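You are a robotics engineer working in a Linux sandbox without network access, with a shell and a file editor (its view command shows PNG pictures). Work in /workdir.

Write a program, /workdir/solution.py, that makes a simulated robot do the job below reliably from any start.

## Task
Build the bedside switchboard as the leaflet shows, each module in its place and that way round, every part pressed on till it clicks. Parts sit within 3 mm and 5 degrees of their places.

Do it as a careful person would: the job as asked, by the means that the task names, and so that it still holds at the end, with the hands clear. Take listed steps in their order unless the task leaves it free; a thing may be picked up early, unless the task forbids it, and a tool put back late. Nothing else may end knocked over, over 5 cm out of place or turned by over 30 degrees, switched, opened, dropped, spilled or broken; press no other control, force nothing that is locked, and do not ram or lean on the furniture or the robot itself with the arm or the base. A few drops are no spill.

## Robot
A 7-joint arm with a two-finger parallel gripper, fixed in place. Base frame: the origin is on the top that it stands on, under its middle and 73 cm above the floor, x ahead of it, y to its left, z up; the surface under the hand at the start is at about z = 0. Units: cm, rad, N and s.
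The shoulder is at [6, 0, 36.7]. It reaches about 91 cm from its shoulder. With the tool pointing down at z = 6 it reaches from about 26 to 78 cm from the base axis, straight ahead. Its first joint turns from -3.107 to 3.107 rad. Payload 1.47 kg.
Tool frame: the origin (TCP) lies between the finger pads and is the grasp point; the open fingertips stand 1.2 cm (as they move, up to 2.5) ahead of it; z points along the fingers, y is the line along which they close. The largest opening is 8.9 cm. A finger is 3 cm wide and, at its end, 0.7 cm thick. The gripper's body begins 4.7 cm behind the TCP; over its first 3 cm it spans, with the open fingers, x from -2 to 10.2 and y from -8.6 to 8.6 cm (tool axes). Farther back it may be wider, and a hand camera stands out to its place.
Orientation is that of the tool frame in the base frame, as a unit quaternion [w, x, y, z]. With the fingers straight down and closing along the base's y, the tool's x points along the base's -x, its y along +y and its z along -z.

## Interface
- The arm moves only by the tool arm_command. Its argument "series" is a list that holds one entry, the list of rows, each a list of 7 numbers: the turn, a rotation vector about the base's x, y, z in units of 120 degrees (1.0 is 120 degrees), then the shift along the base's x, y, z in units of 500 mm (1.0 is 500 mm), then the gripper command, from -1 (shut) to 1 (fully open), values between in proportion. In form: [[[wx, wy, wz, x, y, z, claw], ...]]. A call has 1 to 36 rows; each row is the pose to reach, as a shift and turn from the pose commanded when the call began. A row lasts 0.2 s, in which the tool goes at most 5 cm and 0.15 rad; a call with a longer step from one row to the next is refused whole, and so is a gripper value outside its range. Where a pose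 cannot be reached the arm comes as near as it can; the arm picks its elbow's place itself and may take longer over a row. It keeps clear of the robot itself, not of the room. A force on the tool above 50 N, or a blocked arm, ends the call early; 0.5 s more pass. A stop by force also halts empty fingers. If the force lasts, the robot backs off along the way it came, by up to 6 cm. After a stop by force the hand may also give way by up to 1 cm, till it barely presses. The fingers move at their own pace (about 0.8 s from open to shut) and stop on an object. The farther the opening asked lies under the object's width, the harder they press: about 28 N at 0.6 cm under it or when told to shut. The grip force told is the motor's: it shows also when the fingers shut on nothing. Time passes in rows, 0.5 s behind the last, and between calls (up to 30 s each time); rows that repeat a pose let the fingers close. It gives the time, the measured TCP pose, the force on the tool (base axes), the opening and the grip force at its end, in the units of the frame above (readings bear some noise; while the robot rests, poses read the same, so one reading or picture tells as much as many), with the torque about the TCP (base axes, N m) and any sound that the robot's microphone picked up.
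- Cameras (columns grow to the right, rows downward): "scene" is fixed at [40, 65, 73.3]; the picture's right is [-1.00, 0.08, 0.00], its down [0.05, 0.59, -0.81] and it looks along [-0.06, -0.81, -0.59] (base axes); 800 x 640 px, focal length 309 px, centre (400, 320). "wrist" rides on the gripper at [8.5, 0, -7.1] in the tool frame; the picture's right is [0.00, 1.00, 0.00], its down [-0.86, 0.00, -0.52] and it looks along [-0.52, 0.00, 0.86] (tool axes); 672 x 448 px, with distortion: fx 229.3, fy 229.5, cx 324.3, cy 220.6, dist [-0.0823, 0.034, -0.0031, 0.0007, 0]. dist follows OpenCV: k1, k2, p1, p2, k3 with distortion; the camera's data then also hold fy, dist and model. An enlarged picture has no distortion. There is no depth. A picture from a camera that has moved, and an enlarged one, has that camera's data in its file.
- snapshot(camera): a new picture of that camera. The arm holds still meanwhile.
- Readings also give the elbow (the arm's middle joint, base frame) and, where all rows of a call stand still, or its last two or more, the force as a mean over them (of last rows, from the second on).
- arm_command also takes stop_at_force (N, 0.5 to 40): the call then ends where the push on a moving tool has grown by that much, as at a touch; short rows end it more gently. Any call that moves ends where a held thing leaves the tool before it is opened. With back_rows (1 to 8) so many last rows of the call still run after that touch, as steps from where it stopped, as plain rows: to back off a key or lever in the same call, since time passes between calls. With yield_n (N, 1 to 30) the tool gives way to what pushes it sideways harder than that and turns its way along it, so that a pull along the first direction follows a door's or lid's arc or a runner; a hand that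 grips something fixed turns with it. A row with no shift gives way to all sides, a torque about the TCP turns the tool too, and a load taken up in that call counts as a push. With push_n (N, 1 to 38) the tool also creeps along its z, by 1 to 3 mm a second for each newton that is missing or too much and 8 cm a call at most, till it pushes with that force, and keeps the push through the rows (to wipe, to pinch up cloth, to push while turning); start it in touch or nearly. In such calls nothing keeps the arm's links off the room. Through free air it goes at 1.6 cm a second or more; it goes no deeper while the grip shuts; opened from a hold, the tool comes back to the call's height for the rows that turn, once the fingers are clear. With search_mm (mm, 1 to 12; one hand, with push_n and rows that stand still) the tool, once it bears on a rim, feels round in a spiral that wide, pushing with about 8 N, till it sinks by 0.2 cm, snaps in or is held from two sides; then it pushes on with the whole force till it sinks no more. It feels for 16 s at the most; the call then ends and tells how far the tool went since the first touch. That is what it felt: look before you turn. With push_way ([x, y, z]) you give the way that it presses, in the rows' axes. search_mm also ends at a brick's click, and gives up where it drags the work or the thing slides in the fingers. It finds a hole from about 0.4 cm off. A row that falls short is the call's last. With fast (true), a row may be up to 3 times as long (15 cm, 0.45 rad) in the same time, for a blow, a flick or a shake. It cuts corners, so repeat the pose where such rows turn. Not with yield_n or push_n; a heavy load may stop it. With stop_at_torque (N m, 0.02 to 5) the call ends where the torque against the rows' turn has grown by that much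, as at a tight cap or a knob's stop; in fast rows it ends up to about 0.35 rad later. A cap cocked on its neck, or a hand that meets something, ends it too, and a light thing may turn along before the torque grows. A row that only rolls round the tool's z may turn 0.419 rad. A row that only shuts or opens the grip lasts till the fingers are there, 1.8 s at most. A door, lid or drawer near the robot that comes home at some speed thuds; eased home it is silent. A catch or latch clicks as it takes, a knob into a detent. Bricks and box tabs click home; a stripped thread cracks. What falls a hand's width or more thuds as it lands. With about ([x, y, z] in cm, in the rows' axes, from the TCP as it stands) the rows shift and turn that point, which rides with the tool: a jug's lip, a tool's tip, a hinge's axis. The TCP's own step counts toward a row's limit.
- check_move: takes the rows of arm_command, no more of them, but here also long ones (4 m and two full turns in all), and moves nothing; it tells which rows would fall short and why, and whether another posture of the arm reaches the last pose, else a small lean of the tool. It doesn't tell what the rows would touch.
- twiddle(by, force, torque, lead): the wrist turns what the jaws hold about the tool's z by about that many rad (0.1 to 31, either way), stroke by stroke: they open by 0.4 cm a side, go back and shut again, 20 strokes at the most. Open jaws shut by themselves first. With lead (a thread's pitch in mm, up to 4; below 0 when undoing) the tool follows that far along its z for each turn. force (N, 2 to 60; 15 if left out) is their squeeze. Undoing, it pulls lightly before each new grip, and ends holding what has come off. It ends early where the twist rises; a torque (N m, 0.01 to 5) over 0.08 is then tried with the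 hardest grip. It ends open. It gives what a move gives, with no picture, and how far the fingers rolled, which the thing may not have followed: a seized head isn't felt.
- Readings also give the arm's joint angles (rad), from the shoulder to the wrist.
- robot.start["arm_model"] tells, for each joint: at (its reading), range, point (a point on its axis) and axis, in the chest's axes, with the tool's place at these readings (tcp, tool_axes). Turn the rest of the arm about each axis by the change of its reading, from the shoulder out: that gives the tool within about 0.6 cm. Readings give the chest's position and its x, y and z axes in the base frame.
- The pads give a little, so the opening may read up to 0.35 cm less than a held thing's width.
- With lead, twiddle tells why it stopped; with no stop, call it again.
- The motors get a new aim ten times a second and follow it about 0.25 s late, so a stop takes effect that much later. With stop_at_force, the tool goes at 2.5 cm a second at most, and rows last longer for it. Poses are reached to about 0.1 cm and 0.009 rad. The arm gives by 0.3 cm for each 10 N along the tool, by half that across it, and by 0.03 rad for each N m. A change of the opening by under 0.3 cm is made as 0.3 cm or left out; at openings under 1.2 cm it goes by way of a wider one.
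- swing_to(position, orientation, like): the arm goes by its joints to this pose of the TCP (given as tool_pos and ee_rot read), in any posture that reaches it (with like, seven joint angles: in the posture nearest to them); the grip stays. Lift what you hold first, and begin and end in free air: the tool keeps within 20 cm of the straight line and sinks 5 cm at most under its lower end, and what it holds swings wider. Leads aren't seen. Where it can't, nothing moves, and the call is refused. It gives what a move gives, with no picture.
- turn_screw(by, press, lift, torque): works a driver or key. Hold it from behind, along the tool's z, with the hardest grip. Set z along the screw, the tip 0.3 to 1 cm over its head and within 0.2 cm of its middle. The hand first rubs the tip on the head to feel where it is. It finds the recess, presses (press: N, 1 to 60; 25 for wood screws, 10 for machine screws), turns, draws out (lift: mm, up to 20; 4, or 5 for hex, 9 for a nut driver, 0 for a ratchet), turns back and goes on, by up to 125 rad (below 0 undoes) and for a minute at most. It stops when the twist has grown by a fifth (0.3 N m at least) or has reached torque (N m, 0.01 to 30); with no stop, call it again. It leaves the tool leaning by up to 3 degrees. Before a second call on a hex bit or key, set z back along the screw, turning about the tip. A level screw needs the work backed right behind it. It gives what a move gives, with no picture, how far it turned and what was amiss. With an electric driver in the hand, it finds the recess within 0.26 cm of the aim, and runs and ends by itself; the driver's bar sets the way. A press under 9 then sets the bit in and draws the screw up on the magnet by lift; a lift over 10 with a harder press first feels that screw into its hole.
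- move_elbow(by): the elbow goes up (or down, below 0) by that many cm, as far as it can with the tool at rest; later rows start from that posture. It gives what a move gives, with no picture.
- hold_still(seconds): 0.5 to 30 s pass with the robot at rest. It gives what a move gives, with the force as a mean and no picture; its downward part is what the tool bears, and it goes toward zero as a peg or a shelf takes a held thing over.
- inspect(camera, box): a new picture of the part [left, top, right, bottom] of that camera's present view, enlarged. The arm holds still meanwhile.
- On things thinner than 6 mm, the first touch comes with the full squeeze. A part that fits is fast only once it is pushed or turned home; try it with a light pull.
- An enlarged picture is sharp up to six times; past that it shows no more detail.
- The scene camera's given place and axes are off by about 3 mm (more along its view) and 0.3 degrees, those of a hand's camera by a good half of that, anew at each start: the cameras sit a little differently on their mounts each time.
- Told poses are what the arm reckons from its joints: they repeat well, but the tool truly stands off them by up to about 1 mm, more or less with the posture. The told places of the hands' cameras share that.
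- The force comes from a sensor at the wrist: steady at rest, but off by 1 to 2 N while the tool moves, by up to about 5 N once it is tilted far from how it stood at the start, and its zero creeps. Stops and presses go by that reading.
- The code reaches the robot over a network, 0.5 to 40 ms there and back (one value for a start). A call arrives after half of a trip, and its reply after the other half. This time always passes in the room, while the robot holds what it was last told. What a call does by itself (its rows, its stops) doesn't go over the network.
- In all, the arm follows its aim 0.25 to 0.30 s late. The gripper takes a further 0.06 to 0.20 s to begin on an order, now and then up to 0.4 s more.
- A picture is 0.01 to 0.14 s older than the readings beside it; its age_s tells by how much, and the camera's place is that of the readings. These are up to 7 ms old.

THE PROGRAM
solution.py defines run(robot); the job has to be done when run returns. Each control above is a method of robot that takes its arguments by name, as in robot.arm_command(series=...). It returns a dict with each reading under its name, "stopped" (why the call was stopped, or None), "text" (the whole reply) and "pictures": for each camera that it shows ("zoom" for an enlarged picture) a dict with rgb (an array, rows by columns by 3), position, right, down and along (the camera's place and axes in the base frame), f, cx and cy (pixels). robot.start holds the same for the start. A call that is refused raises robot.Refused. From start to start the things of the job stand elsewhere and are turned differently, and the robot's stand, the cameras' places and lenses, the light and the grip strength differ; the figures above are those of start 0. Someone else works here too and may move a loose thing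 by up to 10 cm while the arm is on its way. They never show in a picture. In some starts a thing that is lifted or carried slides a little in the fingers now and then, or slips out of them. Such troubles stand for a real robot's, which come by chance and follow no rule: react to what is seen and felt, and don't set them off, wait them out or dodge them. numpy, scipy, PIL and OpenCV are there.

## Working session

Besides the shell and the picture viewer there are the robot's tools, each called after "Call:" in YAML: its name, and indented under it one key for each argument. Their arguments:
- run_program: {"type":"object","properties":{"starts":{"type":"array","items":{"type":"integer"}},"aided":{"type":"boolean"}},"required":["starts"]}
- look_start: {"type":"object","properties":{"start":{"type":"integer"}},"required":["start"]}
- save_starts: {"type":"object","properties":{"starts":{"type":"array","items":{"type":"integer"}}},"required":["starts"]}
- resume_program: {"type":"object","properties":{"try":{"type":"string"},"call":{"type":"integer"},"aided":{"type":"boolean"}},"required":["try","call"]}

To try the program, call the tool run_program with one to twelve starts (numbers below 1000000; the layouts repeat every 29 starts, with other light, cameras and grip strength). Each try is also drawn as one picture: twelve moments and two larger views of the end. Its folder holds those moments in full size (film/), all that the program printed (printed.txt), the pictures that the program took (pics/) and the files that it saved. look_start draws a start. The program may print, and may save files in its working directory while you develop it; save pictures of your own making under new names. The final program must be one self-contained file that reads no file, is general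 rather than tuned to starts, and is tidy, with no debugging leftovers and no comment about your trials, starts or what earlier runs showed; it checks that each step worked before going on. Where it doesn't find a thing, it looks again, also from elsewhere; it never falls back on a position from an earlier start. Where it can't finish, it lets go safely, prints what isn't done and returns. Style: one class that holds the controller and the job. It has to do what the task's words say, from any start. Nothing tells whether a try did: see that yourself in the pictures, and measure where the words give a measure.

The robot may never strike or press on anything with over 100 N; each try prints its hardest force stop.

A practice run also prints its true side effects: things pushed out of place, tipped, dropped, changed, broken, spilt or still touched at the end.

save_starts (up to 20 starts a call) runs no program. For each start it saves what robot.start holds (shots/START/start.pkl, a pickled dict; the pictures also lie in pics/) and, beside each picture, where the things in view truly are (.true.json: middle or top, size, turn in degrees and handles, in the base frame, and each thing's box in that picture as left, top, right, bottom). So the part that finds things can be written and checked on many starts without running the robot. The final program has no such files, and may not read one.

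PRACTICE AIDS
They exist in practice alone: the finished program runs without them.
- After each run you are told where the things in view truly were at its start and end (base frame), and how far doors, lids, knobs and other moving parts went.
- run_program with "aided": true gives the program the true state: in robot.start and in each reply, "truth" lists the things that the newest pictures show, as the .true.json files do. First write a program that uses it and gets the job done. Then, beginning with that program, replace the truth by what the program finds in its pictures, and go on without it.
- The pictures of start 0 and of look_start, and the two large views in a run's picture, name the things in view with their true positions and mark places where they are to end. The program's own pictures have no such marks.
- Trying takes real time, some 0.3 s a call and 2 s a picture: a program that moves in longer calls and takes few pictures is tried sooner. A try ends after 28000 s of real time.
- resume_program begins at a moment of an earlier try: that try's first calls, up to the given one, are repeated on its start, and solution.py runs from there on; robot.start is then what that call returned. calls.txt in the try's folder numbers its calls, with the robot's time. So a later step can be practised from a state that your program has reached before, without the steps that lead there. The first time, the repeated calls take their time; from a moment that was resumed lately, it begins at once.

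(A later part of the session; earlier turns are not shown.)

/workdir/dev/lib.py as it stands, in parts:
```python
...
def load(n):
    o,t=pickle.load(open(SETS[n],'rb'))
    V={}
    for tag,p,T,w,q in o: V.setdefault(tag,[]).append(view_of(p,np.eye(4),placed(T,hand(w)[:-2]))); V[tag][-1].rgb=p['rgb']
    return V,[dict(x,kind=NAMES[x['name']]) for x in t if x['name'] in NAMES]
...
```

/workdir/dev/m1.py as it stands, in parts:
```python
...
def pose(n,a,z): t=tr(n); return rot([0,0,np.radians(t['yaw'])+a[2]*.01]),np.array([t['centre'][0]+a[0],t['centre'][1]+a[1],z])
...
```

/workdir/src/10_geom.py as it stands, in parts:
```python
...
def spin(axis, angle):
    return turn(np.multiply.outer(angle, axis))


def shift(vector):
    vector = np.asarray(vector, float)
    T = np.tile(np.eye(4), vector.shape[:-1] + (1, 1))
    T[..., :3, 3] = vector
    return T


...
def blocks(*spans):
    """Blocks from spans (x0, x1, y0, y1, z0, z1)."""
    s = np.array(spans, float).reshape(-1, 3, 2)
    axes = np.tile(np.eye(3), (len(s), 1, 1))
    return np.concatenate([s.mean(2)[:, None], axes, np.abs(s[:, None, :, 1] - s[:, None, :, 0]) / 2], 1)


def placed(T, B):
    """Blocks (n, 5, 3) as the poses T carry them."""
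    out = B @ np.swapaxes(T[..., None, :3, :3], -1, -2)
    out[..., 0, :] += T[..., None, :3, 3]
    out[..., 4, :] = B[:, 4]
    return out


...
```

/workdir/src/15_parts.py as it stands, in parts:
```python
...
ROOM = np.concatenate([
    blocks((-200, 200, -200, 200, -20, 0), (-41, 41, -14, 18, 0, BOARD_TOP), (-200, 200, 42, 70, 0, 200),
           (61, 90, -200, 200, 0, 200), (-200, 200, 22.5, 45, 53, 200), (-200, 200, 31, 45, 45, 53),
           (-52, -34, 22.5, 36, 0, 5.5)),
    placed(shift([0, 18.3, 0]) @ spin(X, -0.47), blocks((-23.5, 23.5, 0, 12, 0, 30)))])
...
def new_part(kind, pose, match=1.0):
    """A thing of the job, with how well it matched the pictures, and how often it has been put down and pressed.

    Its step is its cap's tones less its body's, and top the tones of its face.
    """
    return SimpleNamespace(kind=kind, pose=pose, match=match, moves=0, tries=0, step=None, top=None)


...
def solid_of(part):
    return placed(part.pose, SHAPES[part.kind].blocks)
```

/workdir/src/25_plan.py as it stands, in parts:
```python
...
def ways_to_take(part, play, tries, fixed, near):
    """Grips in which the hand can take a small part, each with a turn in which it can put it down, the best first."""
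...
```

```bash
cd /workdir; sed -n 330,640p src/30_robot.py
```

```text
    def name_modules(self):
        parts = [part for part in self.loose + [self.held] if part and part.kind in NARROW]
        identify(parts, [kind for kind, _ in self.steps if kind in NARROW], self.white)

    def confirm(self, part, views):
        """Fits a part anew about where it was; tells whether it is there, or at least may be there out of sight."""
        form, others, middle = SHAPES[part.kind], self.screens(part), at(part.pose, middle_of(part.kind))
        if sum(len(edges_in_view(form, part.pose, view, others)[0]) for view in views) < 22:
            return True
        T, match = fit(form, part.pose, views, others, slack=LEVEL)
        if match < SURE and part.kind not in PLATES:
            x, y, yaw = lattice(*[np.arange(-5, 6) * 0.3] * 2, np.arange(-3, 4) * 0.17).T
            poses = shift(middle + np.column_stack([x, y, 0 * x])) @ spin(Z, yaw) @ shift(-middle) @ part.pose
            other = fit(form, poses[rough_match(form, poses, views).argmax()], views, others, slack=LEVEL)
            T, match = other if other[1] > match + 0.05 else (T, match)
        part.match = match
        if match > 0.45:
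            part.pose = T @ spin(Z, -heading(inverse(part.pose) @ T)) if part.kind == "knob" else T
        return match > 0.45

    def view_from_above(self, posture):
        self.grip(WIDEST)
        self.travel(posture)
        return self.photo(carry(self.site, lattice([-11, 11], [-8.5, 8.5], [7.5])))

    def check_work(self):
        """Measures where the work stands now: from one side, and from the other too if it has moved or a plate is next."""
        q, cost = postures(self.site @ shift(21 * Z) @ DOWN @ spin(Z, np.array([0, np.pi])), self.obstacles(), self.joints)
        base = [part for part in self.built if part.kind in ("case",) + PLATES][-1]
        form, views, T, match = SHAPES[base.kind], [], None, 0
        others = grown(np.concatenate([blocks()] + [solid_of(part) for part in self.built[2:] if base.kind == "grid"]), 0.15)
        thorough = base is self.built[-1] or self.steps[0][0] in PLATES
        for best in np.argsort(cost)[:np.isfinite(cost).sum()]:
            views.append(self.view_from_above(q[best]))
            self.overview = q[best], views[-1]
            T, match = fit(form, base.pose, views, others, (0.4, 0.3, 0.2, 0.15, 0.1, 0.1), LEVEL)
            if not thorough and match > 0.5 and np.abs(carry(T - base.pose, corners(form.blocks))).max() < 0.17:
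                return
        if match < 0.4:
            guess = flat_guesses(form, base.pose[2, 3], views, self.site, (-12, 12, -12, 12), 1)[0][1]
            T, match = fit(form, guess @ spin(Z, np.pi * (guess[:3, 0] @ self.site[:3, 0] < 0)), views, others, slack=LEVEL)
        if match < 0.4:
            raise RuntimeError("the work is not to be made out")
        change = T @ inverse(base.pose)
        self.seat = change @ self.seat
        for part in self.built:
            part.pose = change @ part.pose

    # ---- handling

    def pick(self, part, plan):
        """Takes a part up as planned. Tells False if a last look at it calls for a new plan."""
        self.grip(plan.width + plan.play)
        self.travel(plan.start)
        kind, before = part.kind, part.pose
        views = [self.photo(corners(grown(solid_of(part), 1.8)))]
        if not self.confirm(part, views):
            self.lose(part)
            raise RuntimeError(f"the {kind} is no longer where it was")
        study(part, views, self.screens(part))
        self.name_modules()
        change = inverse(before) @ part.pose
        if part.kind != kind or np.linalg.norm(change[:3, 3]) > 0.7 or np.linalg.norm(rotation_vector(change)) > 0.15:
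            return False
        pose = part.pose @ inverse(before) @ plan.pose
        T = pose @ plan.grip
        arrived = self.approach(T)
        if arrived:
            self.glide(self.pose, opening=plan.width - 0.8)
        if not (arrived and -0.55 < self.width - plan.width < 0.6):
            self.lose(part)
            self.shun(T)
            self.grip(plan.width + plan.play)
            self.withdraw()
            raise RuntimeError(f"the fingers missed the {kind}" if arrived else f"the fingers met something by the {kind}")
        self.forget(part)
        self.held, self.hold, self.taken_from = part, inverse(self.pose) @ pose, (pose, plan.start)
        if kind not in PLATES and self.over_work(part) and self.depth_in_grid() > 0.25:
            self.ease_out()
        self.withdraw()
        return True

    def depth_in_grid(self):
        return 1.4 - corners(placed(inverse(self.seat) @ self.pose @ self.hold, SHAPES[self.held.kind].blocks))[:, 2].min()

    def ease_out(self):
        """Draws the held part out of a slot, rocking it and pulling no harder than it takes, so that the grid stays on."""
        for force in (5, 5, 8, 12, 18, 25):
            T = self.pose @ self.hold
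            across = T[:3, 0] * np.sign(T[:3, 0] @ self.seat[:3, 0])
            squaring = np.cross(across, self.seat[:3, 0]) * (across @ self.seat[:3, 0] > 0.95)
            pivot = np.append(T[:2, 3], self.seat[2, 3] + 1)
            rocked = shift(pivot) @ turn(squaring + np.outer([0.05, -0.05, 0], self.seat[:3, 1])) @ shift(-pivot) @ self.pose
            self.glide(*rocked, steps=[0.15] * 3, push_n=force, push_way=[0, 0, 1], yield_n=2)
            if self.depth_in_grid() < -0.2:
                return
        self.lose(self.let_go(0.8))
        raise RuntimeError("a part is stuck in the grid")

    def let_go(self, play):
        part, self.held = self.held, None
        part.pose = self.pose @ self.hold
        self.loose.append(part)
        self.glide(self.pose, opening=min(self.width + play, WIDEST))
        return part

    def put(self, goal, end):
        """Lowers the held part till it touches the ground in the given pose, and lets it settle there."""
        self.travel(end)
        T = goal @ inverse(self.hold)
        self.glide(shift(1.5 * Z) @ T, shift(0.5 * Z) @ T, shift(-0.35 * Z) @ T, steps=(1, 1, 0.17), stop_at_force=3)
        part = self.let_go(1.2)
        part.pose = goal if self.over_work(part) else settled(part.kind, part.pose, self.site)
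        part.moves += 1
        self.withdraw()

    def rake(self, part, plan):
        self.grip(0)
        self.travel(plan.start)
        part.pose = shift(0.8 * plan.way) @ part.pose
        self.lose(part)
        if self.approach(plan.begin):
            self.glide(shift(plan.way) @ plan.begin, steps=[0.35], stop_at_force=8)
        self.withdraw()

    def rearrange(self, part):
        """Brings a small part one move nearer to standing upright in the open; tells whether there is such a move."""
        plan = plan_turning(part, self.site, self.in_the_way(part), self.joints)
        if plan:
            if self.pick(part, plan):
                self.put(plan.goal, plan.end)
            return True
        plan = plan_raking(part, self.site, self.in_the_way(part), self.joints)
        if plan:
            self.rake(part, plan)
        return plan is not None

    def free(self, part):
        """Moves a part, or else one of its neighbours, so that it becomes easier to take."""
        near = [other for other in self.loose if other is not part and distance(other.pose[:3, 3], solid_of(part)).min() < 12]
        near.sort(key=lambda other: np.linalg.norm((other.pose - part.pose)[:3, 3]))
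        if not any(self.rearrange(other) for other in [part] + near if other.kind not in PLATES):
            self.shunned = blocks()
            self.lose(part)
            raise RuntimeError(f"the {part.kind} can't be reached")

    def make_room(self):
        """Moves the small parts that the growing switchboard would shut in."""
        later = np.concatenate([self.room, placed(self.site, blocks((-10.5, 10.5, -8, 8, 0, 8.7)))])
        for _ in range(8):
            self.account_for_parts()
            near = [part for part in self.loose if part.kind not in PLATES and distance(part.pose[:3, 3], later[-1:])[0] < 9]
            if not any(self.rearrange(part) for part in near if not ways_to_take(part, 0.8, 5, later, self.joints)):
                return

    def next_part(self, kind):
        """The loose part to deal with next: one that lies on the work, else the one of the kind that is nearest to ready."""
        self.account_for_parts()
        if all(part.kind != kind for part in self.loose):
            if len(self.built) > 1:
                self.search_work()
            if all(part.kind != kind for part in self.loose):
                self.survey()
        parts = [part for part in self.loose if part.kind == kind or self.over_work(part)]
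        if not parts:
            raise RuntimeError(f"the {kind} is not to be found")
        return max(parts, key=lambda part: (self.over_work(part), part.pose[2, 2] > 0.99, part.moves))

    # ---- building

    def check_hold(self):
        """Looks at the held part, in case it has slid in the fingers or is not what it seemed."""
        part, T = self.held, self.pose @ self.hold
        form, give = SHAPES[part.kind], 0.03 if part.kind == "knob" else 0.3
        views = [self.photo(corners(grown(placed(T, form.blocks), 0.8)))]
        slid, turned = [fit(form, T, views, blocks(), (0.6, 0.45, 0.3, 0.2, 0.15, 0.1), slack, self.pose[:3, :3]) for slack in
                        ((give / 3, 0.05, give, 0.002, 0.01, 0.002), (0.4, 0.05, 0.4, 0.002, 0.2, 0.002))]
        part.pose = (turned if turned[1] > slid[1] + (0.22 if part.kind == "knob" else 0.12) else slid)[0]
        self.hold = inverse(self.pose) @ part.pose
        if part.kind in NARROW:
            part.step = None
            study(part, views, blocks())
            self.name_modules()

    def height_over(self, place):
        return (self.pose @ self.hold - place)[2, 3]

    def set_in(self, place, near):
        """Sets the held part in its place and pushes it home as far as the fingers can; tells whether it clicked."""
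        kind, before = self.held.kind, self.clicks
        rise, depth = (5.0, 0.0) if kind in PLATES else (2.8, 0.3) if kind == "knob" else (5.5, 0.9)
        self.hover(shift(rise * Z) @ place @ inverse(self.hold), near)
        for attempt in range(3):
            self.check_hold()
            if self.held.kind != kind:
                raise RuntimeError(f"what seemed the {kind} is the {self.held.kind}")
            T = place @ inverse(self.hold)
            self.glide(shift((rise - 0.5) * Z) @ T, shift((depth + 1.5) * Z) @ T, shift(depth * Z) @ T, steps=(1, 1, 0.25), stop_at_force=4)
            for _ in range(3):
                if kind != "cover" and self.clicks == before and self.height_over(place) > depth + 0.35:
                    self.push(8, 3, search_mm=4 + attempt)
            entered = self.height_over(place) < (1.6 if kind == "cover" else depth + 0.45)
            for force in (25, 34):
                if kind not in PLATES and self.clicks == before and (entered or kind == "knob"):
                    self.push(force, 6, yield_n=2)
            if entered or self.clicks > before:
                return self.clicks > before
            self.glide(shift(0.8 * Z) @ self.pose, shift(rise * Z) @ T, steps=(0.4, 1))
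        raise RuntimeError(f"the {kind} won't go into its place")

    def press_home(self, part, place):
        """Presses on a part with the shut fingers, in its middle and then round about, till it clicks."""
        if part.kind in PLATES:
            spots = [(0, 0), (-8.6, 0), (8.6, 0), (0, -6.8), (0, 6.8), (0, 0)]
        else:
            spots = [(0.5, y) for y in ((0,) if part.kind == "knob" else (0, -1.5, 1.5, 0))]
        top, before = corners(SHAPES[part.kind].blocks)[:, 2].max(), self.clicks
        part.tries += 1
        self.grip(0)
        for x, y in spots:
            T = shift(at(place, [x, y, top]) + lead(0) * Z) @ spin(Z, heading(place)) @ DOWN @ spin(Z, np.array([0, np.pi]))
            q, cost = postures(T, self.obstacles(), self.joints)
            T = T[cost.argmin()]
            self.hover(shift(3 * Z) @ T, q[cost.argmin()])
            self.glide(shift(1.2 * Z) @ T, T, steps=(1, 0.25), stop_at_force=5)
            if self.clicks == before:
                self.push(36, 8, yield_n=2)
            excess = (self.pose - T)[2, 3]
            self.glide(shift(4 * Z) @ self.pose)
            if self.clicks > before:
                return
        if excess > 0.1:
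            part.pose = shift(excess * Z) @ place
            raise RuntimeError(f"the {part.kind} won't click home")
        print(f"the {part.kind} is down in its place, but was not heard to click")

    def do_step(self):
        """Does the next step of the leaflet."""
        kind, spot = self.steps[0]
        if self.checked < len(self.built):
            self.check_work()
            self.checked = len(self.built)
        if kind == "grid":
            self.make_room()
        place = self.seat @ shift(spot)
        for _ in range(9):
            part, clicked = self.next_part(kind), False
            if part.kind == kind and lies_in(part, place):
                break
            plan = plan_setting(part, place, self.in_the_way(part), self.joints) if part.kind == kind else None
            if not plan:
                self.free(part)
            elif self.pick(part, plan):
                clicked = self.set_in(place, plan.end)
                self.glide(shift(np.clip(0.03 * self.reply["ft_force"][2], 0, 1) * Z) @ self.pose)
                self.let_go(0.8)
                self.glide(shift(3 * Z) @ self.pose)
                break
        else:
            raise RuntimeError(f"the {kind} won't come to hand")
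        if self.popped or not clicked:
            self.press_home(part, place)
        self.forget(part)
        self.built.append(new_part(kind, place))
        self.steps.pop(0)
        self.shunned = blocks()
        if self.popped:
            self.popped = False
            self.press_home(new_part("grid", self.seat), self.seat)

    def recover(self):
        """Puts back what is held, and takes the hand clear."""
        if self.held:
            self.put(*self.taken_from)
        elif hand_clearance(self.pose, hand(self.width), self.obstacles())[0] < 1.2:
            self.withdraw()

    def finish(self):
        """Leaves the hand empty and clear of everything."""
        with suppress(RuntimeError):
            self.recover()
        with suppress(RuntimeError):
            if self.held:
                self.glide(shift(-self.pose[2, 3] * Z) @ self.pose, steps=[1.5], stop_at_force=4)
                self.let_go(1.2)
                self.withdraw()
            self.glide(shift(max(0, 22 - self.pose[2, 3]) * Z) @ self.pose, stop_at_force=8)

    def work(self):
        failures = 0
        for _ in range(100):
            if not self.steps or failures > 9:
                break
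            try:
                if failures:
                    self.recover()
                if self.site is None:
                    self.find_site()
                if not self.surveys:
                    self.survey()
                self.do_step()
                failures = 0
            except (RuntimeError, ValueError, IndexError) as trouble:
                print(trouble)
                failures += 1
        self.finish()
        print("not done: " + ", ".join(kind for kind, _ in self.steps) if self.steps else "the switchboard is built")


def run(robot):
    Fitter(robot).work()
```

```bash
cd /workdir; sed -n 1,60p src/15_parts.py; cat dev/t_cover.py; sed -n 1,60p runs/021_start2/log.txt | cut -c1-200
```

```text
# ---------------------------------------------------------------------------------- the things

BOARD_TOP = 1.7
ROOM = np.concatenate([
    blocks((-200, 200, -200, 200, -20, 0), (-41, 41, -14, 18, 0, BOARD_TOP), (-200, 200, 42, 70, 0, 200),
           (61, 90, -200, 200, 0, 200), (-200, 200, 22.5, 45, 53, 200), (-200, 200, 31, 45, 45, 53),
           (-52, -34, 22.5, 36, 0, 5.5)),
    placed(shift([0, 18.3, 0]) @ spin(X, -0.47), blocks((-23.5, 23.5, 0, 12, 0, 30)))])
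NOT_PARTS = np.concatenate([ROOM[-1:], blocks((-10, 10, -7.5, 7.5, 1.7, 6.5), (-53, -33, 21, 36, 0, 3))])
UNKNOWN_ROOM = np.concatenate([
    blocks((-200, 200, -200, 200, -20, 12)),
    placed(spin(Z, np.linspace(-1.6, 1.6, 9)), blocks((50, 90, -90, 90, 45, 200), (52, 90, -90, 90, 0, 22))).reshape(-1, 5, 3)])


def outline(ring, z, up, bevel=0.0, step=0.4, bright=0):
    """Marks along a level edge, whose ring runs anticlockwise round the solid.

    A mark is its place, the two faces' normals, and three numbers: its bevel, whether it also shows
    where both faces are in view, and whether the level face is the brighter side.
    """
    marks = []
    for a, b in zip(ring, np.roll(ring, -1, 0)):
        count = max(1, round(np.linalg.norm(b - a) / step))
        outward = unit(np.array([b[1] - a[1], a[0] - b[0], 0]))
        marks += [[[*(a + s * (b - a)), z], outward, up * Z, [bevel, 1, bright]] for s in np.linspace(0, 1, count + 2)[1:-1]]
    return np.array(marks)


def uprights(ring, heights, bevel=0.0, crease=1):
    """Marks along the upright edges of a prism."""
    sides = np.roll(ring, -1, 0) - ring
    outward = unit(np.column_stack([sides[:, 1], -sides[:, 0], np.zeros(len(ring))]))
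    return np.array([[[*ring[i], z], outward[i - 1], outward[i], [bevel, crease, 0]] for i in range(len(ring)) for z in heights])


def oblong(x, y, middle=(0, 0)):
    return np.array([[-x, -y], [x, -y], [x, y], [-x, y]]) + middle


def circle(radius, count):
    angle = np.arange(count) * 2 * np.pi / count
    return radius * np.column_stack([np.cos(angle), np.sin(angle)])


def shape(solid, *marks):
    return SimpleNamespace(blocks=solid, marks=np.concatenate(marks))


def module(half, *tops):
    """A module, with its origin under the middle of its body."""
    body, cap = oblong(half - 0.1, 2.0), oblong(half, 2.25)
    solid = blocks((0.1 - half, half - 0.1, -2, 2, 0, 2.2), (-half, half, -2.25, 2.25, 2.2, 3.3), *tops)
    return shape(solid, outline(body, 0, -1, 0.2), uprights(body, np.linspace(0.45, 1.9, 5)),
                 outline(cap, 2.2, -1), outline(cap, 3.3, 1, 0.1), uprights(cap, [2.45, 2.7, 2.95]))


PITCH, ROW = 2.3, 3.5
SLOTS = [(x * PITCH, ROW, 1.04) for x in np.arange(6) - 2.5] + [(-2 * PITCH, -ROW, 2.19)] + \
from lib import *
W=pickle.load(open('world.pkl','rb')); rng=np.random.default_rng(int(sys.argv[1])); near=np.array([0,-.5,0,2.6,0,1,0.])
res={}
for it in range(int(sys.argv[2])):
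    n=rng.choice(sorted(W)); site,parts,F=W[n]; room=placed(site,ROOM)
    kind=rng.choice(['knob','knob','blank','socket'])
    for _ in range(200):
        a=rng.uniform(-1.3,1.5); r=rng.uniform(15.5,22); P=np.array([r*np.cos(a),r*np.sin(a),3])
        T=shift(P)@spin(Z,rng.uniform(0,6.28))@spin(Y,rng.choice([0,np.pi/2,np.pi/2,np.pi]))@shift(-middle_of(kind))
        T=settled(kind,T,site); p=new_part(kind,T)
        if clearance(np.eye(4),solid_of(p),np.concatenate([STAND,solid_of(parts[0])]))[0]>0.3 and distance(P*[1,1,0]+8*Z,STAND[:1])[0]>0.5 and abs(T[2,3]-corners(solid_of(p))[:,2].min())<9 and np.ptp(ground(carry(inverse(site),corners(solid_of(p)))))==0: break
    fixed=np.concatenate([room,solid_of(parts[0])]); t=time.time()
    how='turn' if plan_turning(p,site,fixed,near) else 'rake' if plan_raking(p,site,fixed,near) else 'NONE'
    res[how]=res.get(how,0)+1
    if how!='turn': print(n,kind,P[:2],at(inverse(site),P)[:2],'up %.1f'%T[2,2],how,round(time.time()-t,1))
print(res)
1 1.4 find_site  [20.4  29.59 28.85] w 8.88 F [-0.1 -0.2  0. ]   
2 4.0 <genexpr><travel<look  [37.18 -8.89 38.54] w 8.88 F [ 0.   0.  -0.4]   
3 photo find_site [131, 0, 559, 378]
4 6.0 <genexpr><travel<look  [ 4.87  7.46 29.02] w 8.88 F [ 0.  -0.3 -0.1]   
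5 photo views_of<survey [144, 0, 384, 266]
6 photo views_of<survey [268, 65, 526, 336]
7 8.3 <genexpr><travel<look  [-7.26  4.78 41.74] w 8.88 F [-0.3 -0.1  0.9] dq 0.32  
8 9.5 <genexpr><travel<look  [-10.5   10.    26.66] w 8.88 F [-0.5 -0.1  0.9]   
9 photo views_of<survey [128, 33, 332, 245]
10 photo views_of<survey [302, 5, 617, 266]
11 12.2 <genexpr><travel<look  [ -4.83 -11.41  26.09] w 8.88 F [-0.3  0.6 -0.1]   
12 photo views_of<survey [263, 0, 604, 266]
13 photo views_of<survey [202, 65, 381, 283]
14 15.2 <genexpr><travel<look  [19.82  9.11 20.5 ] w 8.88 F [ 0.7  0.  -0.6]   
15 photo views_of<survey [163, 95, 331, 292]
16 photo views_of<survey [305, 68, 544, 302]
17 16.6 <genexpr><travel<look  [14.65  0.22 19.42] w 8.88 F [ 0.  -0.1 -0.2]   
18 18.9 <genexpr><travel<look  [-29.2    7.51  29.04] w 8.88 F [ 0.2 -0.1  0.2]   
19 photo views_of<survey [144, 0, 383, 267]
20 photo views_of<survey [267, 66, 524, 337]
21 21.4 <genexpr><travel<look  [-40.06   7.3   28.89] w 8.88 F [-0.2  0.4  0.3]   
22 photo views_of<survey [131, 62, 372, 282]
23 photo views_of<survey [239, 0, 509, 245]
24 24.0 <genexpr><travel<look  [-31.12  -9.78  27.27] w 8.88 F [ 0.4  0.  -1. ]   
25 photo views_of<survey [11, 0, 424, 228]
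26 photo views_of<survey [227, 109, 435, 285]
27 26.5 <genexpr><travel<look  [-18.32   4.22  25.24] w 8.88 F [ 0.6 -0.2 -0.9]   
28 photo views_of<survey [250, 167, 448, 332]
29 photo views_of<survey [214, 0, 506, 194]
30 29.4 <genexpr><travel<look  [28.36  4.72 29.31] w 8.88 F [-0.5  0.1  0.4]   
31 photo views_of<survey [323, 51, 489, 279]
32 photo views_of<survey [144, 44, 330, 285]
33 31.0 <genexpr><travel<look  [16.06  4.64 23.33] w 8.88 F [-1.1  0.8  1.2]   
34 photo views_of<survey [227, 128, 417, 357]
35 photo views_of<survey [34, 0, 387, 251]
36 33.8 <genexpr><travel<look  [ 38.89 -11.44  26.08] w 8.88 F [ 0.3  0.2 -1.3]   
37 photo views_of<survey [42, 0, 383, 266]
38 photo views_of<survey [267, 63, 445, 281]
39 36.5 <genexpr><travel<look  [44.49 10.11 26.73] w 8.88 F [ 0.8 -0.2  0.4]   
40 photo views_of<survey [316, 34, 518, 245]
41 photo views_of<survey [32, 8, 345, 267]
   confirm grid [-36.09  -2.71   2.28] up 1.00 m 0.88 moved [ 0.  0. -0.] True err [-0.06  0.03 -0.12] tilt 0/0 yaw -8/-8.0
   confirm cover [27.01 -2.5   2.39] up 1.00 m 0.96 moved [ 0. -0.  0.] True err [ 0.01  0.03 -0.11] tilt 0/0 yaw -90/-90.0
   stock grid [-36.09  -2.71   2.28] up 1.00 m 0.88
   stock cover [27.01 -2.5   2.39] up 1.00 m 0.96
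   stock blank [-12.01  13.5    3.35] up 1.00 m 0.87
   stock charger [-24.02  13.53   3.35] up 1.00 m 0.86
   stock switch [-29.4   16.93   2.77] up 0.04 m 0.86
   stock dimmer [-17.47  -0.07   2.77] up 0.04 m 0.85
   stock indicator [ 6.88 12.73  2.77] up 0.04 m 0.82
   stock switch [27.58 12.12  2.77] up 0.04 m 0.80
   stock red [38.75 18.83  2.31] up 0.34 m 0.79
   stock switch [-43.99  13.7    1.95] up -1.00 m 0.78
   stock fan [-17.68  14.38   2.77] up 0.04 m 0.77
   stock switch [-8.61 12.1   2.77] up 0.04 m 0.76
   stock knob [ -8.71 -10.72   2.45] up 1.00 m 0.78
   stock knob [ 10.39 -15.47   0.75] up 1.00 m 0.69
   stock socket [19.3  13.62  3.35] up 1.00 m 0.82
   missing []
== step 0 grid call 41 cpu 21
```

```bash
cd /workdir/dev; cat lib.py | head -60; cat > t_knob2.py <<'EOF'
from lib import *
W=pickle.load(open('world.pkl','rb')); print(sorted(W))
site=shift([33,15.5,0])@spin(Z,-np.pi/2)
room=placed(site,ROOM); near=np.array([0,-.5,0,2.6,0,1,0.])
case=new_part('case',site@shift([0,0,1.7])); cover=new_part('cover',site@shift([27.01,-2.5,1.6])@spin(Z,-np.pi/2))
work=placed(site,blocks((-10.5,10.5,-8,8,0,8.7)))
for name,fixed in (('start',np.concatenate([room,solid_of(case),solid_of(cover)])),('late',np.concatenate([room,work]))):
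    for x,y in [(10.39,-15.47),(6.8,-16.08),(3,-15.5),(0,-15.5),(-3,-15.5),(13,-15.5),(15.5,-15.5),(18,-15.5),(21,-15.5),(24,-15.5)]:
        p=new_part('knob',site@shift([x,y,0])); t=time.time()
        w=[len(ways_to_take(p,pl,tr,fixed,near)) for pl,tr in ((1.4,2),(0.8,5))]; t1=time.time()-t
        w.append(len(ways_to_take(p,0.8,30,fixed,near)))
        print(name,(x,y),p.pose[:2,3],w,round(t1,1),round(time.time()-t,1))
EOF
python3 t_knob2.py
```

```text
import glob,pickle,time,sys
for _f in sorted(glob.glob('/workdir/src/[0-9]*.py')): exec(compile(open(_f).read(),_f,'exec'))
np.set_printoptions(suppress=True,precision=2,linewidth=200)
NAMES={'surface case':'case','grid frame':'grid','cover plate':'cover','indicator module':'indicator','white switch module':'switch','dimmer module':'dimmer','fan regulator module':'fan','three-pin module':'socket','red switch module':'red','charger module':'charger','blank module':'blank','small knob':'knob'}
SETS={int(f.split('start')[1].split('/')[0]):f for f in glob.glob('/workdir/runs/01[24]*/survey.pkl')}
def load(n):
    o,t=pickle.load(open(SETS[n],'rb'))
    V={}
    for tag,p,T,w,q in o: V.setdefault(tag,[]).append(view_of(p,np.eye(4),placed(T,hand(w)[:-2]))); V[tag][-1].rgb=p['rgb']
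    return V,[dict(x,kind=NAMES[x['name']]) for x in t if x['name'] in NAMES]
def mont(ims,c,w,name):
    ims=[cv2.resize(i,(w,w*i.shape[0]//i.shape[1]),interpolation=cv2.INTER_AREA) for i in ims]
    for k in range(-len(ims)%c): ims.append(ims[0]*0)
    cv2.imwrite(name,np.vstack([np.hstack(ims[i:i+c]) for i in range(0,len(ims),c)]))
def draw(view,things,im=None):
    im=(255*(view.rgb[:,:,::-1]/255)**.7).astype(np.uint8).copy() if im is None else im
    for kind,T in things:
        p=edges_in_view(SHAPES[kind],T,view,blocks())[0]
        for u in project(view,p)[0]: cv2.circle(im,(int(u[0]*8),int(u[1]*8)),9,(0,255,0),-1,16,3)
    return im

def setup(n):
    V,truth=load(n); M,parts=pickle.load(open('/workdir/dev/big.pkl','rb'))[n]; C=parts[0].pose; site=shift([*C[:2,3],0])@spin(Z,heading(C))
    for vs in V.values():
        for v in vs: v.pose=v.told@M
    white=usual(tones_at(carry(site,lattice([-6,-3,0,3,6],[-3,0,3],[2])),V['survey'],blocks()))
    known=np.concatenate([STAND,placed(site,np.concatenate([ROOM[-1:],blocks((-10,10,-7.5,7.5,1.7,6.5),(-53,-33,21,36,0,3))]))]+[solid_of(p) for p in parts[1:]])
    return V,truth,site,white,known

import json,os
def pics_of(run):
    calls=[int(l.split()[0]) for l in open(f'/workdir/runs/{run}/log.txt') if l.split()[1:2]==['photo']]
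    return dict(zip(calls,sorted(glob.glob(f'/workdir/runs/{run}/pics/*_zoom.png'))))
def pic(run,call):
    f=pics_of(run)[call]; p=json.load(open(f[:-3]+'json')); p['rgb']=cv2.imread(f)[:,:,::-1].copy(); return p
def state(run,call):
    n=max(k for k in [int(f.split('state')[-1][:-4]) for f in glob.glob(f'/workdir/runs/{run}/state*.pkl')] if k<=call)
    return SimpleNamespace(**pickle.load(open(f'/workdir/runs/{run}/state{n}.pkl','rb')))

def views_after(run,call,tag='views_of<search_work',n=4):
    """overview + close views of the first search_work after a call"""
    L=[l.split() for l in open(f'/workdir/runs/{run}/log.txt') if l.split()[1:2]==['photo']]
    L=[(int(l[0]),l[2]) for l in L if int(l[0])>call]; S=state(run,call); V=[]
    for c,t in L[:n+1]:
        if t in(tag,'view_from_above<search_work'):
            p=pic(run,c); T=view_of(p,np.eye(4),blocks()).told@inverse(CAMERA); v=view_of(p,S.mount,placed(T,hand(8.88)[:-2])); v.rgb=p['rgb']; V.append(v)
        else: break
    return S,V
[0, 3, 4, 5, 7, 8, 9, 10, 12, 13, 16, 19]
start (10.39, -15.47) [17.53  5.11] [0, 15, 15] 2.1 3.2
start (6.8, -16.08) [16.92  8.7 ] [11, 17, 17] 1.8 2.8
start (3, -15.5) [17.5 12.5] [23, 25, 25] 2.0 3.1
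start (0, -15.5) [17.5 15.5] [25, 25, 25] 1.8 2.7
start (-3, -15.5) [17.5 18.5] [26, 27, 27] 1.7 2.5
start (13, -15.5) [17.5  2.5] [11, 21, 21] 1.7 2.6
start (15.5, -15.5) [17.5 -0. ] [15, 22, 22] 1.8 2.8
start (18, -15.5) [17.5 -2.5] [11, 15, 15] 1.7 2.6
start (21, -15.5) [17.5 -5.5] [11, 17, 17] 1.8 2.9
start (24, -15.5) [17.5 -8.5] [17, 17, 17] 1.7 2.6
late (10.39, -15.47) [17.53  5.11] [0, 6, 6] 1.5 2.4
late (6.8, -16.08) [16.92  8.7 ] [0, 0, 0] 1.7 2.7
late (3, -15.5) [17.5 12.5] [0, 0, 0] 1.5 2.3
late (0, -15.5) [17.5 15.5] [0, 0, 0] 1.5 2.2
late (-3, -15.5) [17.5 18.5] [0, 14, 14] 1.6 2.4
late (13, -15.5) [17.5  2.5] [6, 11, 11] 1.8 2.7
late (15.5, -15.5) [17.5 -0. ] [6, 15, 15] 1.8 2.6
late (18, -15.5) [17.5 -2.5] [22, 22, 22] 1.8 2.6
late (21, -15.5) [17.5 -5.5] [22, 23, 23] 1.7 2.5
late (24, -15.5) [17.5 -8.5] [23, 23, 23] 1.7 2.6
```

```bash
cd /workdir; for s in 9 3 11; do echo "--- $s"; grep -E "^!!|REFUSED|rake|pop|ease_out|not heard" runs/021_start$s/log.txt | cut -c1-150 | grep -v slipped; done; ls runs/021_start2 runs/021_start2/film
```

```text
--- 9
!!  the indicator is no longer where it was
   swing_to <genexpr><travel<put REFUSED it found no way there; nothing moved [ 1.41  0.6   0.03  1.93 -0.27  1.24 -0.23] [ 1.77  0.99  0.    1.47 -0.
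!!  the cover is no longer where it was
847 1377.8 grip<rake<rearrange  [-0.    0.05 20.95] w 0.0 F [-0.3 -0.5 -0.3]   
848 1381.7 <genexpr><travel<rake  [-10.67  -3.75  17.84] w 0.0 F [-0.6 -0.9 -0.1]   
849 1385.2 <genexpr><travel<rake  [-18.76 -13.01   7.98] w 0.0 F [-0.5 -0.1 -0.1]   
850 1387.8 approach<rake<rearrange {'stop_at_force': 6} [-21.01 -15.1    3.9 ] w 0.0 F [-0.4 -0.4 -0.1]   
851 1389.6 rake<rearrange<<genexpr> {'stop_at_force': 8} [-19.77 -15.15   4.03] w 0.0 F [-0.4 -0.5 -0.4]   STOP stopped in row 6: the force on the too
852 1391.0 withdraw<rake<rearrange  [-17.56 -13.     8.07] w 0.0 F [-0.5 -0.4  0.1]   
865 1413.9 grip<rake<rearrange  [ -6.68 -23.27  18.15] w 0.0 F [-0.5 -0.8 -0.3]   
866 1416.3 <genexpr><travel<rake  [-21.69 -10.45   7.17] w 0.0 F [-0.6 -1.  -0.7]   
867 1418.9 approach<rake<rearrange {'stop_at_force': 6} [-21.62 -14.35   3.91] w 0.0 F [-0.9 -0.4  0. ]   
868 1421.1 rake<rearrange<<genexpr> {'stop_at_force': 8} [-19.61 -14.22   4.03] w 0.0 F [-1.   0.   1.3]   STOP stopped in row 8: the force on the too
869 1422.5 withdraw<rake<rearrange  [-19.53 -10.5    7.29] w 0.0 F [-0.9 -0.5  0.1]   
890 1454.5 grip<rake<rearrange  [-12.43  -7.64  19.3 ] w 0.0 F [-0.5 -0.8 -0.3]   
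891 1459.0 <genexpr><travel<rake  [-21.1  -10.49   7.26] w 0.0 F [-0.4 -0.7 -0.1]   
892 1461.6 approach<rake<rearrange {'stop_at_force': 6} [-21.07 -14.28   3.87] w 0.0 F [-0.6 -0.7 -0.4]   
893 1463.4 rake<rearrange<<genexpr> {'stop_at_force': 8} [-19.46 -14.28   3.93] w 0.0 F [-0.3 -0.8 -0.3]   STOP stopped in row 7: the force on the too
894 1464.8 withdraw<rake<rearrange  [-19.47 -10.57   7.27] w 0.0 F [-0.4 -0.7  0.1]   
!!  the knob can't be reached
!!  the knob can't be reached
964 1557.0 grip<rake<rearrange  [ -2.25 -22.7   16.42] w 0.0 F [-0.5 -1.1 -0.2]   
965 1558.3 <genexpr><travel<rake  [-14.03 -14.81   7.16] w 0.0 F [-0.5 -1.2 -0.4]   
966 1560.9 approach<rake<rearrange {'stop_at_force': 6} [-17.75 -14.93   3.92] w 0.0 F [-0.5 -0.6  0.3]   
967 1563.2 rake<rearrange<<genexpr> {'stop_at_force': 8} [-15.75 -14.9    4.05] w 0.0 F [-1.4 -0.6  1.3]   STOP stopped in row 9: the force on the too
968 1564.7 withdraw<rake<rearrange  [-11.9  -14.85   7.33] w 0.0 F [-1.3 -0.9 -0.3]   
--- 3
122 192.2 ease_out<pick<rearrange {'push_n': 5, 'yield_n': 2} [-4.54  3.46 12.24] w 4.48 F [0.  0.4 0.2]   
254 406.2 ease_out<pick<rearrange {'push_n': 5, 'yield_n': 2} [-0.86  3.79 13.95] w 4.48 F [-0.1  0.4  0.3]   
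   swing_to <genexpr><travel<put REFUSED it found no way there; nothing moved [-0.34  0.62 -0.04  2.82  0.2  -1.02  0.12] [-0.11 -0.05  0.05  2.85 -0.
   swing_to <genexpr><travel<put REFUSED it found no way there; nothing moved [-0.14  0.4  -0.07  2.69  0.95 -0.69 -0.04] [ 0.52 -0.18 -0.04  2.61 -0.
!!  the knob is no longer where it was
--- 11
!!  the dimmer is not to be found
562 910.6 grip<rake<rearrange  [43.81  9.77 27.08] w 0.0 F [-1.1 -0.1  0.1]   
563 913.1 <genexpr><travel<rake  [ 6.83 -6.36 35.35] w 0.0 F [-1.8 -0.3 -0.2]   
564 914.9 <genexpr><travel<rake  [-8.44 12.76  9.33] w 0.0 F [-0.6 -0.2  0.7]   
565 917.5 approach<rake<rearrange {'stop_at_force': 6} [-7.65 10.65  4.81] w 0.0 F [-0.8 -0.1  0.4]   
566 922.3 rake<rearrange<<genexpr> {'stop_at_force': 8} [-1.2  13.41  4.86] w 0.0 F [-0.8  0.   0.4]   
567 923.7 withdraw<rake<rearrange  [-1.96 15.4   9.55] w 0.0 F [-0.8 -0.2  0.3]   
   swing_to <genexpr><travel<put REFUSED it found no way there; nothing moved [-0.11 -0.07  0.11  2.73 -2.26 -0.5  -2.  ] [ 0.22 -0.01  0.07  2.42 -1.
runs/021_start2:
calls.txt
film
film.png
log.txt
pics
printed.txt
solution.py
state1002.pkl
state1012.pkl
state133.pkl
state171.pkl
state201.pkl
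state248.pkl
state275.pkl
state309.pkl
state344.pkl
state371.pkl
state395.pkl
state41.pkl
state449.pkl
state484.pkl
state523.pkl
state535.pkl
state588.pkl
state616.pkl
state64.pkl
state647.pkl
state698.pkl
state728.pkl
state739.pkl
state776.pkl
state788.pkl
state837.pkl
state851.pkl
state865.pkl
state891.pkl
state91.pkl
state911.pkl
state932.pkl
state942.pkl
state952.pkl
state962.pkl
state972.pkl
state982.pkl
state992.pkl

runs/021_start2/film:
00_0s.png
01_63s.png
02_109s.png
03_174s.png
04_273s.png
05_425s.png
06_659s.png
07_810s.png
08_999s.png
09_1233s.png
10_1518s.png
11_1814s.png
```

```bash
cd /workdir; grep -E "stock knob" runs/021_start9/log.txt | head -3;  awk '/== step 12 cover/{f=1} f' runs/021_start9/log.txt | grep -vE "photo|travel<look|confirm (grid|cover)" | sed -n '20,140p' | cut -c1-230
```

```text
   stock knob [  3.16 -13.28   2.45] up 1.00 m 0.74
   stock knob [-19.08 -15.21   0.9 ] up -0.00 m 0.63
   stock knob [  3.2  -13.34   2.45] up 1.00 m 0.64
   FOUND cover [9.75 1.25 8.24] up 0.95 m 0.49 err [0.14 0.08 0.34] tilt 18/15 yaw -39/-37.0
796 1285.3 grip<pick<do_step  [22.   11.93 32.12] w 3.89 F [-0.4 -0.4 -0.4]   
797 1287.6 <genexpr><travel<pick  [12.04  1.31 15.4 ] w 3.89 F [-0.4 -0.4 -0.3]   
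!!  the cover is no longer where it was
== step 12 cover call 798 cpu 174
   confirm knob [  3.21 -13.33   2.45] up 1.00 m 0.65 moved [ 0.05 -0.04 -0.  ] True err [ 0.02 -0.01 -0.05] tilt 0/0 yaw -145/3.0
   stock cover [9.76 1.16 8.11] up 0.96 m 0.58
   missing []
   FOUND cover [9.76 1.16 8.11] up 0.96 m 0.58 err [0.08 0.01 0.21] tilt 17/15 yaw -38/-37.0
807 1319.4 <genexpr><travel<pick  [12.02  1.31 15.43] w 3.89 F [-0.5 -0.9 -0.2]   
809 1322.1 approach<pick<do_step {'stop_at_force': 6} [10.46  1.08 10.58] w 3.89 F [-0.5 -0.2 -0.2]   
810 1323.3 pick<do_step  [10.46  1.07 10.59] w 2.35 F [-0.3 -0.3 -0.3]   
811 1324.7 withdraw<pick<do_step  [10.39  1.08 15.12] w 2.35 F [-0.2 -0.3 -1.5]   
812 1325.7 <genexpr><travel<hover  [ 7.88  0.91 21.13] w 2.35 F [-0.3 -0.2 -0.9]   
813 1327.0 <genexpr><travel<hover  [ 0.07 -0.04 15.07] w 2.35 F [ 0.1 -0.8 -1.5]   
   hold cover [0.01 0.05 0.14] [-0.    0.01  0.  ] err [-0.03  0.02  0.04] tilt 1/2 yaw -45/-45.0
815 1330.0 set_in<do_step {'stop_at_force': 4} [ 0.05  0.01 11.22] w 2.35 F [-1.3 -0.6  0.2]   STOP stopped in row 10: the force on the tool changed by as much as was asked; the commanded pose now lies on the r
816 1330.8 do_step  [ 0.05  0.01 11.22] w 2.35 F [-1.  -0.6  0.1]   
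817 1332.3 let_go<do_step  [ 0.06  0.02 11.22] w 3.16 F [-0.4 -0.1 -0.3]   
818 1333.3 do_step  [ 0.06 -0.01 14.21] w 3.16 F [-0.5 -0.5 -0.8]   
819 1334.9 grip<press_home<do_step  [ 0.07 -0.   14.21] w 0.0 F [-0.2 -0.7 -0.5]   
820 1335.8 <genexpr><travel<hover  [ 0.05  0.01 13.73] w 0.0 F [-0.5 -0.5 -0.2]   
821 1338.1 press_home<do_step {'stop_at_force': 5} [ 0.08  0.   10.84] w 0.0 F [-1.1 -0.4  2.2]   
822 1340.3 push<press_home<do_step {'push_n': 36, 'yield_n': 2} [ 0.06 -0.02 10.72] w 0.0 F [-3.8 -1.5 37. ]  HEARD snap 
823 1341.3 press_home<do_step  [-0.47 -0.78 13.05] w 0.0 F [-0.5 -0.1  0. ]   
== step 13 knob call 823 cpu 194
824 1343.1 grip<view_from_above<check_work  [-0.46 -0.76 13.03] w 8.88 F [-0.4 -0.7 -0.2]   
825 1344.2 <genexpr><travel<view_from_above  [-0.    0.03 21.01] w 8.88 F [ 0.  -0.1 -0.4]   
827 1348.5 <genexpr><travel<view_from_above  [-0.02  0.02 20.98] w 8.88 F [-0.4 -0.4 -0.6]   
   seat [-0.04  0.   -0.  ] 0.0027 err [ 0.45  0.46 -0.05] tilt 0/0 yaw -45/-45.0
829 1350.0 grip<pick<do_step  [-0.02  0.02 20.97] w 3.25 F [-0.3 -0.4 -0.3]   
830 1351.6 <genexpr><travel<pick  [  3.24 -13.31  15.65] w 3.25 F [-0.3 -0.4  0. ]   
831 1352.7 <genexpr><travel<pick  [  3.17 -13.32   9.64] w 3.25 F [-0.5 -0.5  0. ]   
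   confirm knob [  3.1  -13.31   2.45] up 1.00 m 0.71 moved [-0.07  0.09  0.  ] True err [-0.06  0.08 -0.05] tilt 0/0 yaw 48/3.0
833 1355.3 approach<pick<do_step {'stop_at_force': 6} [  3.14 -13.29   4.73] w 3.25 F [-0.3 -0.6 -0.2]   
834 1356.5 pick<do_step  [  3.12 -13.29   4.71] w 1.85 F [-0.6 -0.8 -0.3]   
835 1357.9 withdraw<pick<do_step  [  3.12 -13.31   9.22] w 1.85 F [-0.5 -1.  -0.1]   
836 1359.1 <genexpr><travel<hover  [  3.14 -13.31  15.21] w 1.85 F [-0.1 -0.5 -0.1]   
837 1360.7 <genexpr><travel<hover  [ 3.41  3.56 14.34] w 1.85 F [-0.6 -0.5 -0.7]   
   hold knob [0.   0.06 0.01] [ 0. -0. -0.] err [ 0.01  0.02 -0.02] tilt 0/0 yaw -45/61.0
839 1363.2 set_in<do_step {'stop_at_force': 4} [ 3.48  3.49 11.76] w 1.85 F [-0.4  0.2 -0.5]   
840 1365.0 push<set_in<do_step {'push_n': 25, 'yield_n': 2} [ 3.55  3.51 11.22] w 1.85 F [-3.3 -0.2 22.6]  HEARD snap 
841 1365.8 do_step  [ 3.54  3.5  11.23] w 1.85 F [3.6 1.1 5. ]   
842 1367.4 let_go<do_step  [ 3.54  3.49 11.23] w 2.63 F [-0.3 -0.2 -0.4]   
843 1368.3 do_step  [ 3.16  3.13 13.83] w 2.63 F [-0.3 -0.6 -0.5]   
== step 14 knob call 843 cpu 195
844 1369.7 grip<view_from_above<check_work  [ 3.21  3.12 13.83] w 8.88 F [-0.4 -0.9 -0.2]   
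845 1370.9 <genexpr><travel<view_from_above  [-0.01  0.06 20.99] w 8.88 F [-0.4 -0.3 -0.6]   
   seat [0. 0. 0.] 0.0 err [ 0.45  0.46 -0.05] tilt 0/0 yaw -45/-45.0
847 1377.8 grip<rake<rearrange  [-0.    0.05 20.95] w 0.0 F [-0.3 -0.5 -0.3]   
848 1381.7 <genexpr><travel<rake  [-10.67  -3.75  17.84] w 0.0 F [-0.6 -0.9 -0.1]   
849 1385.2 <genexpr><travel<rake  [-18.76 -13.01   7.98] w 0.0 F [-0.5 -0.1 -0.1]   
850 1387.8 approach<rake<rearrange {'stop_at_force': 6} [-21.01 -15.1    3.9 ] w 0.0 F [-0.4 -0.4 -0.1]   
851 1389.6 rake<rearrange<<genexpr> {'stop_at_force': 8} [-19.77 -15.15   4.03] w 0.0 F [-0.4 -0.5 -0.4]   STOP stopped in row 6: the force on the tool changed by as much as was asked; the commanded pose now lies on the ro
852 1391.0 withdraw<rake<rearrange  [-17.56 -13.     8.07] w 0.0 F [-0.5 -0.4  0.1]   
853 1392.6 grip<view_from_above<search_work  [-17.64 -13.01   8.05] w 8.85 F [-0.6 -0.5  0.1]   
854 1394.6 <genexpr><travel<view_from_above  [-14.28  -4.9   20.16] w 8.85 F [-0.9 -0.6 -0.3]   
855 1400.1 <genexpr><travel<view_from_above  [-0.01  0.06 21.04] w 8.85 F [-0.3 -0.7 -0.7]   
   on work []
   stock knob [-18.64 -15.19   0.9 ] up -0.00 m 0.70
   missing []
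   FOUND knob [-18.64 -15.19   0.9 ] up -0.00 m 0.70 err [ 0.03 -0.    0.  ] tilt 90/87 yaw 50/148.0
865 1413.9 grip<rake<rearrange  [ -6.68 -23.27  18.15] w 0.0 F [-0.5 -0.8 -0.3]   
866 1416.3 <genexpr><travel<rake  [-21.69 -10.45   7.17] w 0.0 F [-0.6 -1.  -0.7]   
867 1418.9 approach<rake<rearrange {'stop_at_force': 6} [-21.62 -14.35   3.91] w 0.0 F [-0.9 -0.4  0. ]   
868 1421.1 rake<rearrange<<genexpr> {'stop_at_force': 8} [-19.61 -14.22   4.03] w 0.0 F [-1.   0.   1.3]   STOP stopped in row 8: the force on the tool changed by as much as was asked; the commanded pose now lies on the ro
869 1422.5 withdraw<rake<rearrange  [-19.53 -10.5    7.29] w 0.0 F [-0.9 -0.5  0.1]   
870 1424.3 grip<view_from_above<search_work  [-19.53 -10.49   7.29] w 8.88 F [-1.  -0.7 -0.1]   
871 1425.7 <genexpr><travel<view_from_above  [-10.6    0.14  18.79] w 8.88 F [-0.3 -0.9  0.1] dq 0.11  
872 1426.9 <genexpr><travel<view_from_above  [ 0.05  0.03 21.03] w 8.88 F [-0.3 -0.6 -0.3]   
   on work []
   stock knob [-18.08 -15.22   0.9 ] up -0.00 m 0.71
   missing []
   FOUND knob [-18.08 -15.22   0.9 ] up -0.00 m 0.71 err [ 0.   -0.01  0.  ] tilt 90/90 yaw -130/142.0
890 1454.5 grip<rake<rearrange  [-12.43  -7.64  19.3 ] w 0.0 F [-0.5 -0.8 -0.3]   
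891 1459.0 <genexpr><travel<rake  [-21.1  -10.49   7.26] w 0.0 F [-0.4 -0.7 -0.1]   
892 1461.6 approach<rake<rearrange {'stop_at_force': 6} [-21.07 -14.28   3.87] w 0.0 F [-0.6 -0.7 -0.4]   
893 1463.4 rake<rearrange<<genexpr> {'stop_at_force': 8} [-19.46 -14.28   3.93] w 0.0 F [-0.3 -0.8 -0.3]   STOP stopped in row 7: the force on the tool changed by as much as was asked; the commanded pose now lies on the ro
894 1464.8 withdraw<rake<rearrange  [-19.47 -10.57   7.27] w 0.0 F [-0.4 -0.7  0.1]   
895 1466.4 grip<view_from_above<search_work  [-19.49 -10.54   7.25] w 8.88 F [-0.5 -0.5  0.1]   
896 1467.8 <genexpr><travel<view_from_above  [-10.5    0.09  18.82] w 8.88 F [-0.5 -0.8  0. ] dq 0.12  
897 1469.2 <genexpr><travel<view_from_above  [-0.01 -0.02 21.02] w 8.88 F [-0.6 -0.7  0. ]   
   on work []
   stock knob [-15.99 -14.78   0.99] up 0.04 m 0.66
   missing []
   FOUND knob [-15.99 -14.78   0.99] up 0.04 m 0.66 err [-0.    0.02  0.09] tilt 88/88 yaw 13/137.0
!!  the knob can't be reached
== step 14 knob call 906 cpu 220
907 1485.7 <genexpr><travel<view_from_above  [ 0.01  0.07 21.04] w 8.88 F [-0.8 -0.3 -0.4]   
   on work []
   missing ['knob']
   stock knob [-15.98 -14.8    0.86] up -0.02 m 0.59
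   missing []
   FOUND knob [-15.98 -14.8    0.86] up -0.02 m 0.59 err [-0.02 -0.   -0.04] tilt 91/88 yaw 149/137.0
!!  the knob can't be reached
== step 14 knob call 953 cpu 232
954 1542.2 <genexpr><travel<view_from_above  [-0.06 -0.03 20.99] w 8.88 F [-0.2 -0.6  0.2]   
   on work []
   stock knob [-16.   -14.84   0.9 ] up 0.00 m 0.74
   missing []
   FOUND knob [-16.   -14.84   0.9 ] up 0.00 m 0.74 err [-0.05 -0.01  0.  ] tilt 90/88 yaw -130/137.0
964 1557.0 grip<rake<rearrange  [ -2.25 -22.7   16.42] w 0.0 F [-0.5 -1.1 -0.2]   
965 1558.3 <genexpr><travel<rake  [-14.03 -14.81   7.16] w 0.0 F [-0.5 -1.2 -0.4]   
966 1560.9 approach<rake<rearrange {'stop_at_force': 6} [-17.75 -14.93   3.92] w 0.0 F [-0.5 -0.6  0.3]   
967 1563.2 rake<rearrange<<genexpr> {'stop_at_force': 8} [-15.75 -14.9    4.05] w 0.0 F [-1.4 -0.6  1.3]   STOP stopped in row 9: the force on the tool changed by as much as was asked; the commanded pose now lies on the ro
968 1564.7 withdraw<rake<rearrange  [-11.9  -14.85   7.33] w 0.0 F [-1.3 -0.9 -0.3]   
969 1566.5 grip<view_from_above<search_work  [-11.92 -14.87   7.32] w 8.88 F [-1.  -1.2 -0.1]   
970 1568.8 <genexpr><travel<view_from_above  [  8.12 -12.7    8.99] w 8.88 F [-0.5 -0.8 -0.1]   
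971 1570.8 <genexpr><travel<view_from_above  [25.91  0.82 37.72] w 8.88 F [-0.3 -1.1 -0.2]   
972 1572.9 <genexpr><travel<view_from_above  [ 0.08 -0.02 21.04] w 8.88 F [-0.1 -0.8 -0.3]   
   on work []
   stock knob [-15.96 -14.88   0.9 ] up 0.00 m 0.68
   missing []
   FOUND knob [-15.96 -14.88   0.9 ] up 0.00 m 0.68 err [-0.05 -0.07  0.  ] tilt 90/87 yaw 47/134.0
982 1588.6 grip<pick<rearrange  [ -3.97 -10.34  19.42] w 2.63 F [-0.2 -0.8  0.2]   
983 1590.0 <genexpr><travel<pick  [-8.91 -6.14 18.95] w 2.63 F [-0.3 -0.7  0.1] dq 0.13  
984 1591.3 <genexpr><travel<pick  [-16.06 -11.94   7.16] w 2.63 F [-0.6 -0.9  0.4]   
   confirm knob [-15.96 -14.88   0.9 ] up 0.00 m 0.68 moved [0. 0. 0.] True err [-0.05 -0.07  0.  ] tilt 90/87 yaw 47/134.0
986 1594.0 approach<pick<rearrange {'stop_at_force': 6} [-15.99 -14.99   3.17] w 2.63 F [-0.2 -0.9 -0.1]   
987 1595.2 pick<rearrange<<genexpr>  [-15.99 -15.     3.17] w 1.85 F [-0.4 -0.9 -0.1]   
988 1596.5 withdraw<pick<rearrange  [-15.95 -15.08   7.64] w 1.85 F [-0.6 -0.2  0. ]   
```

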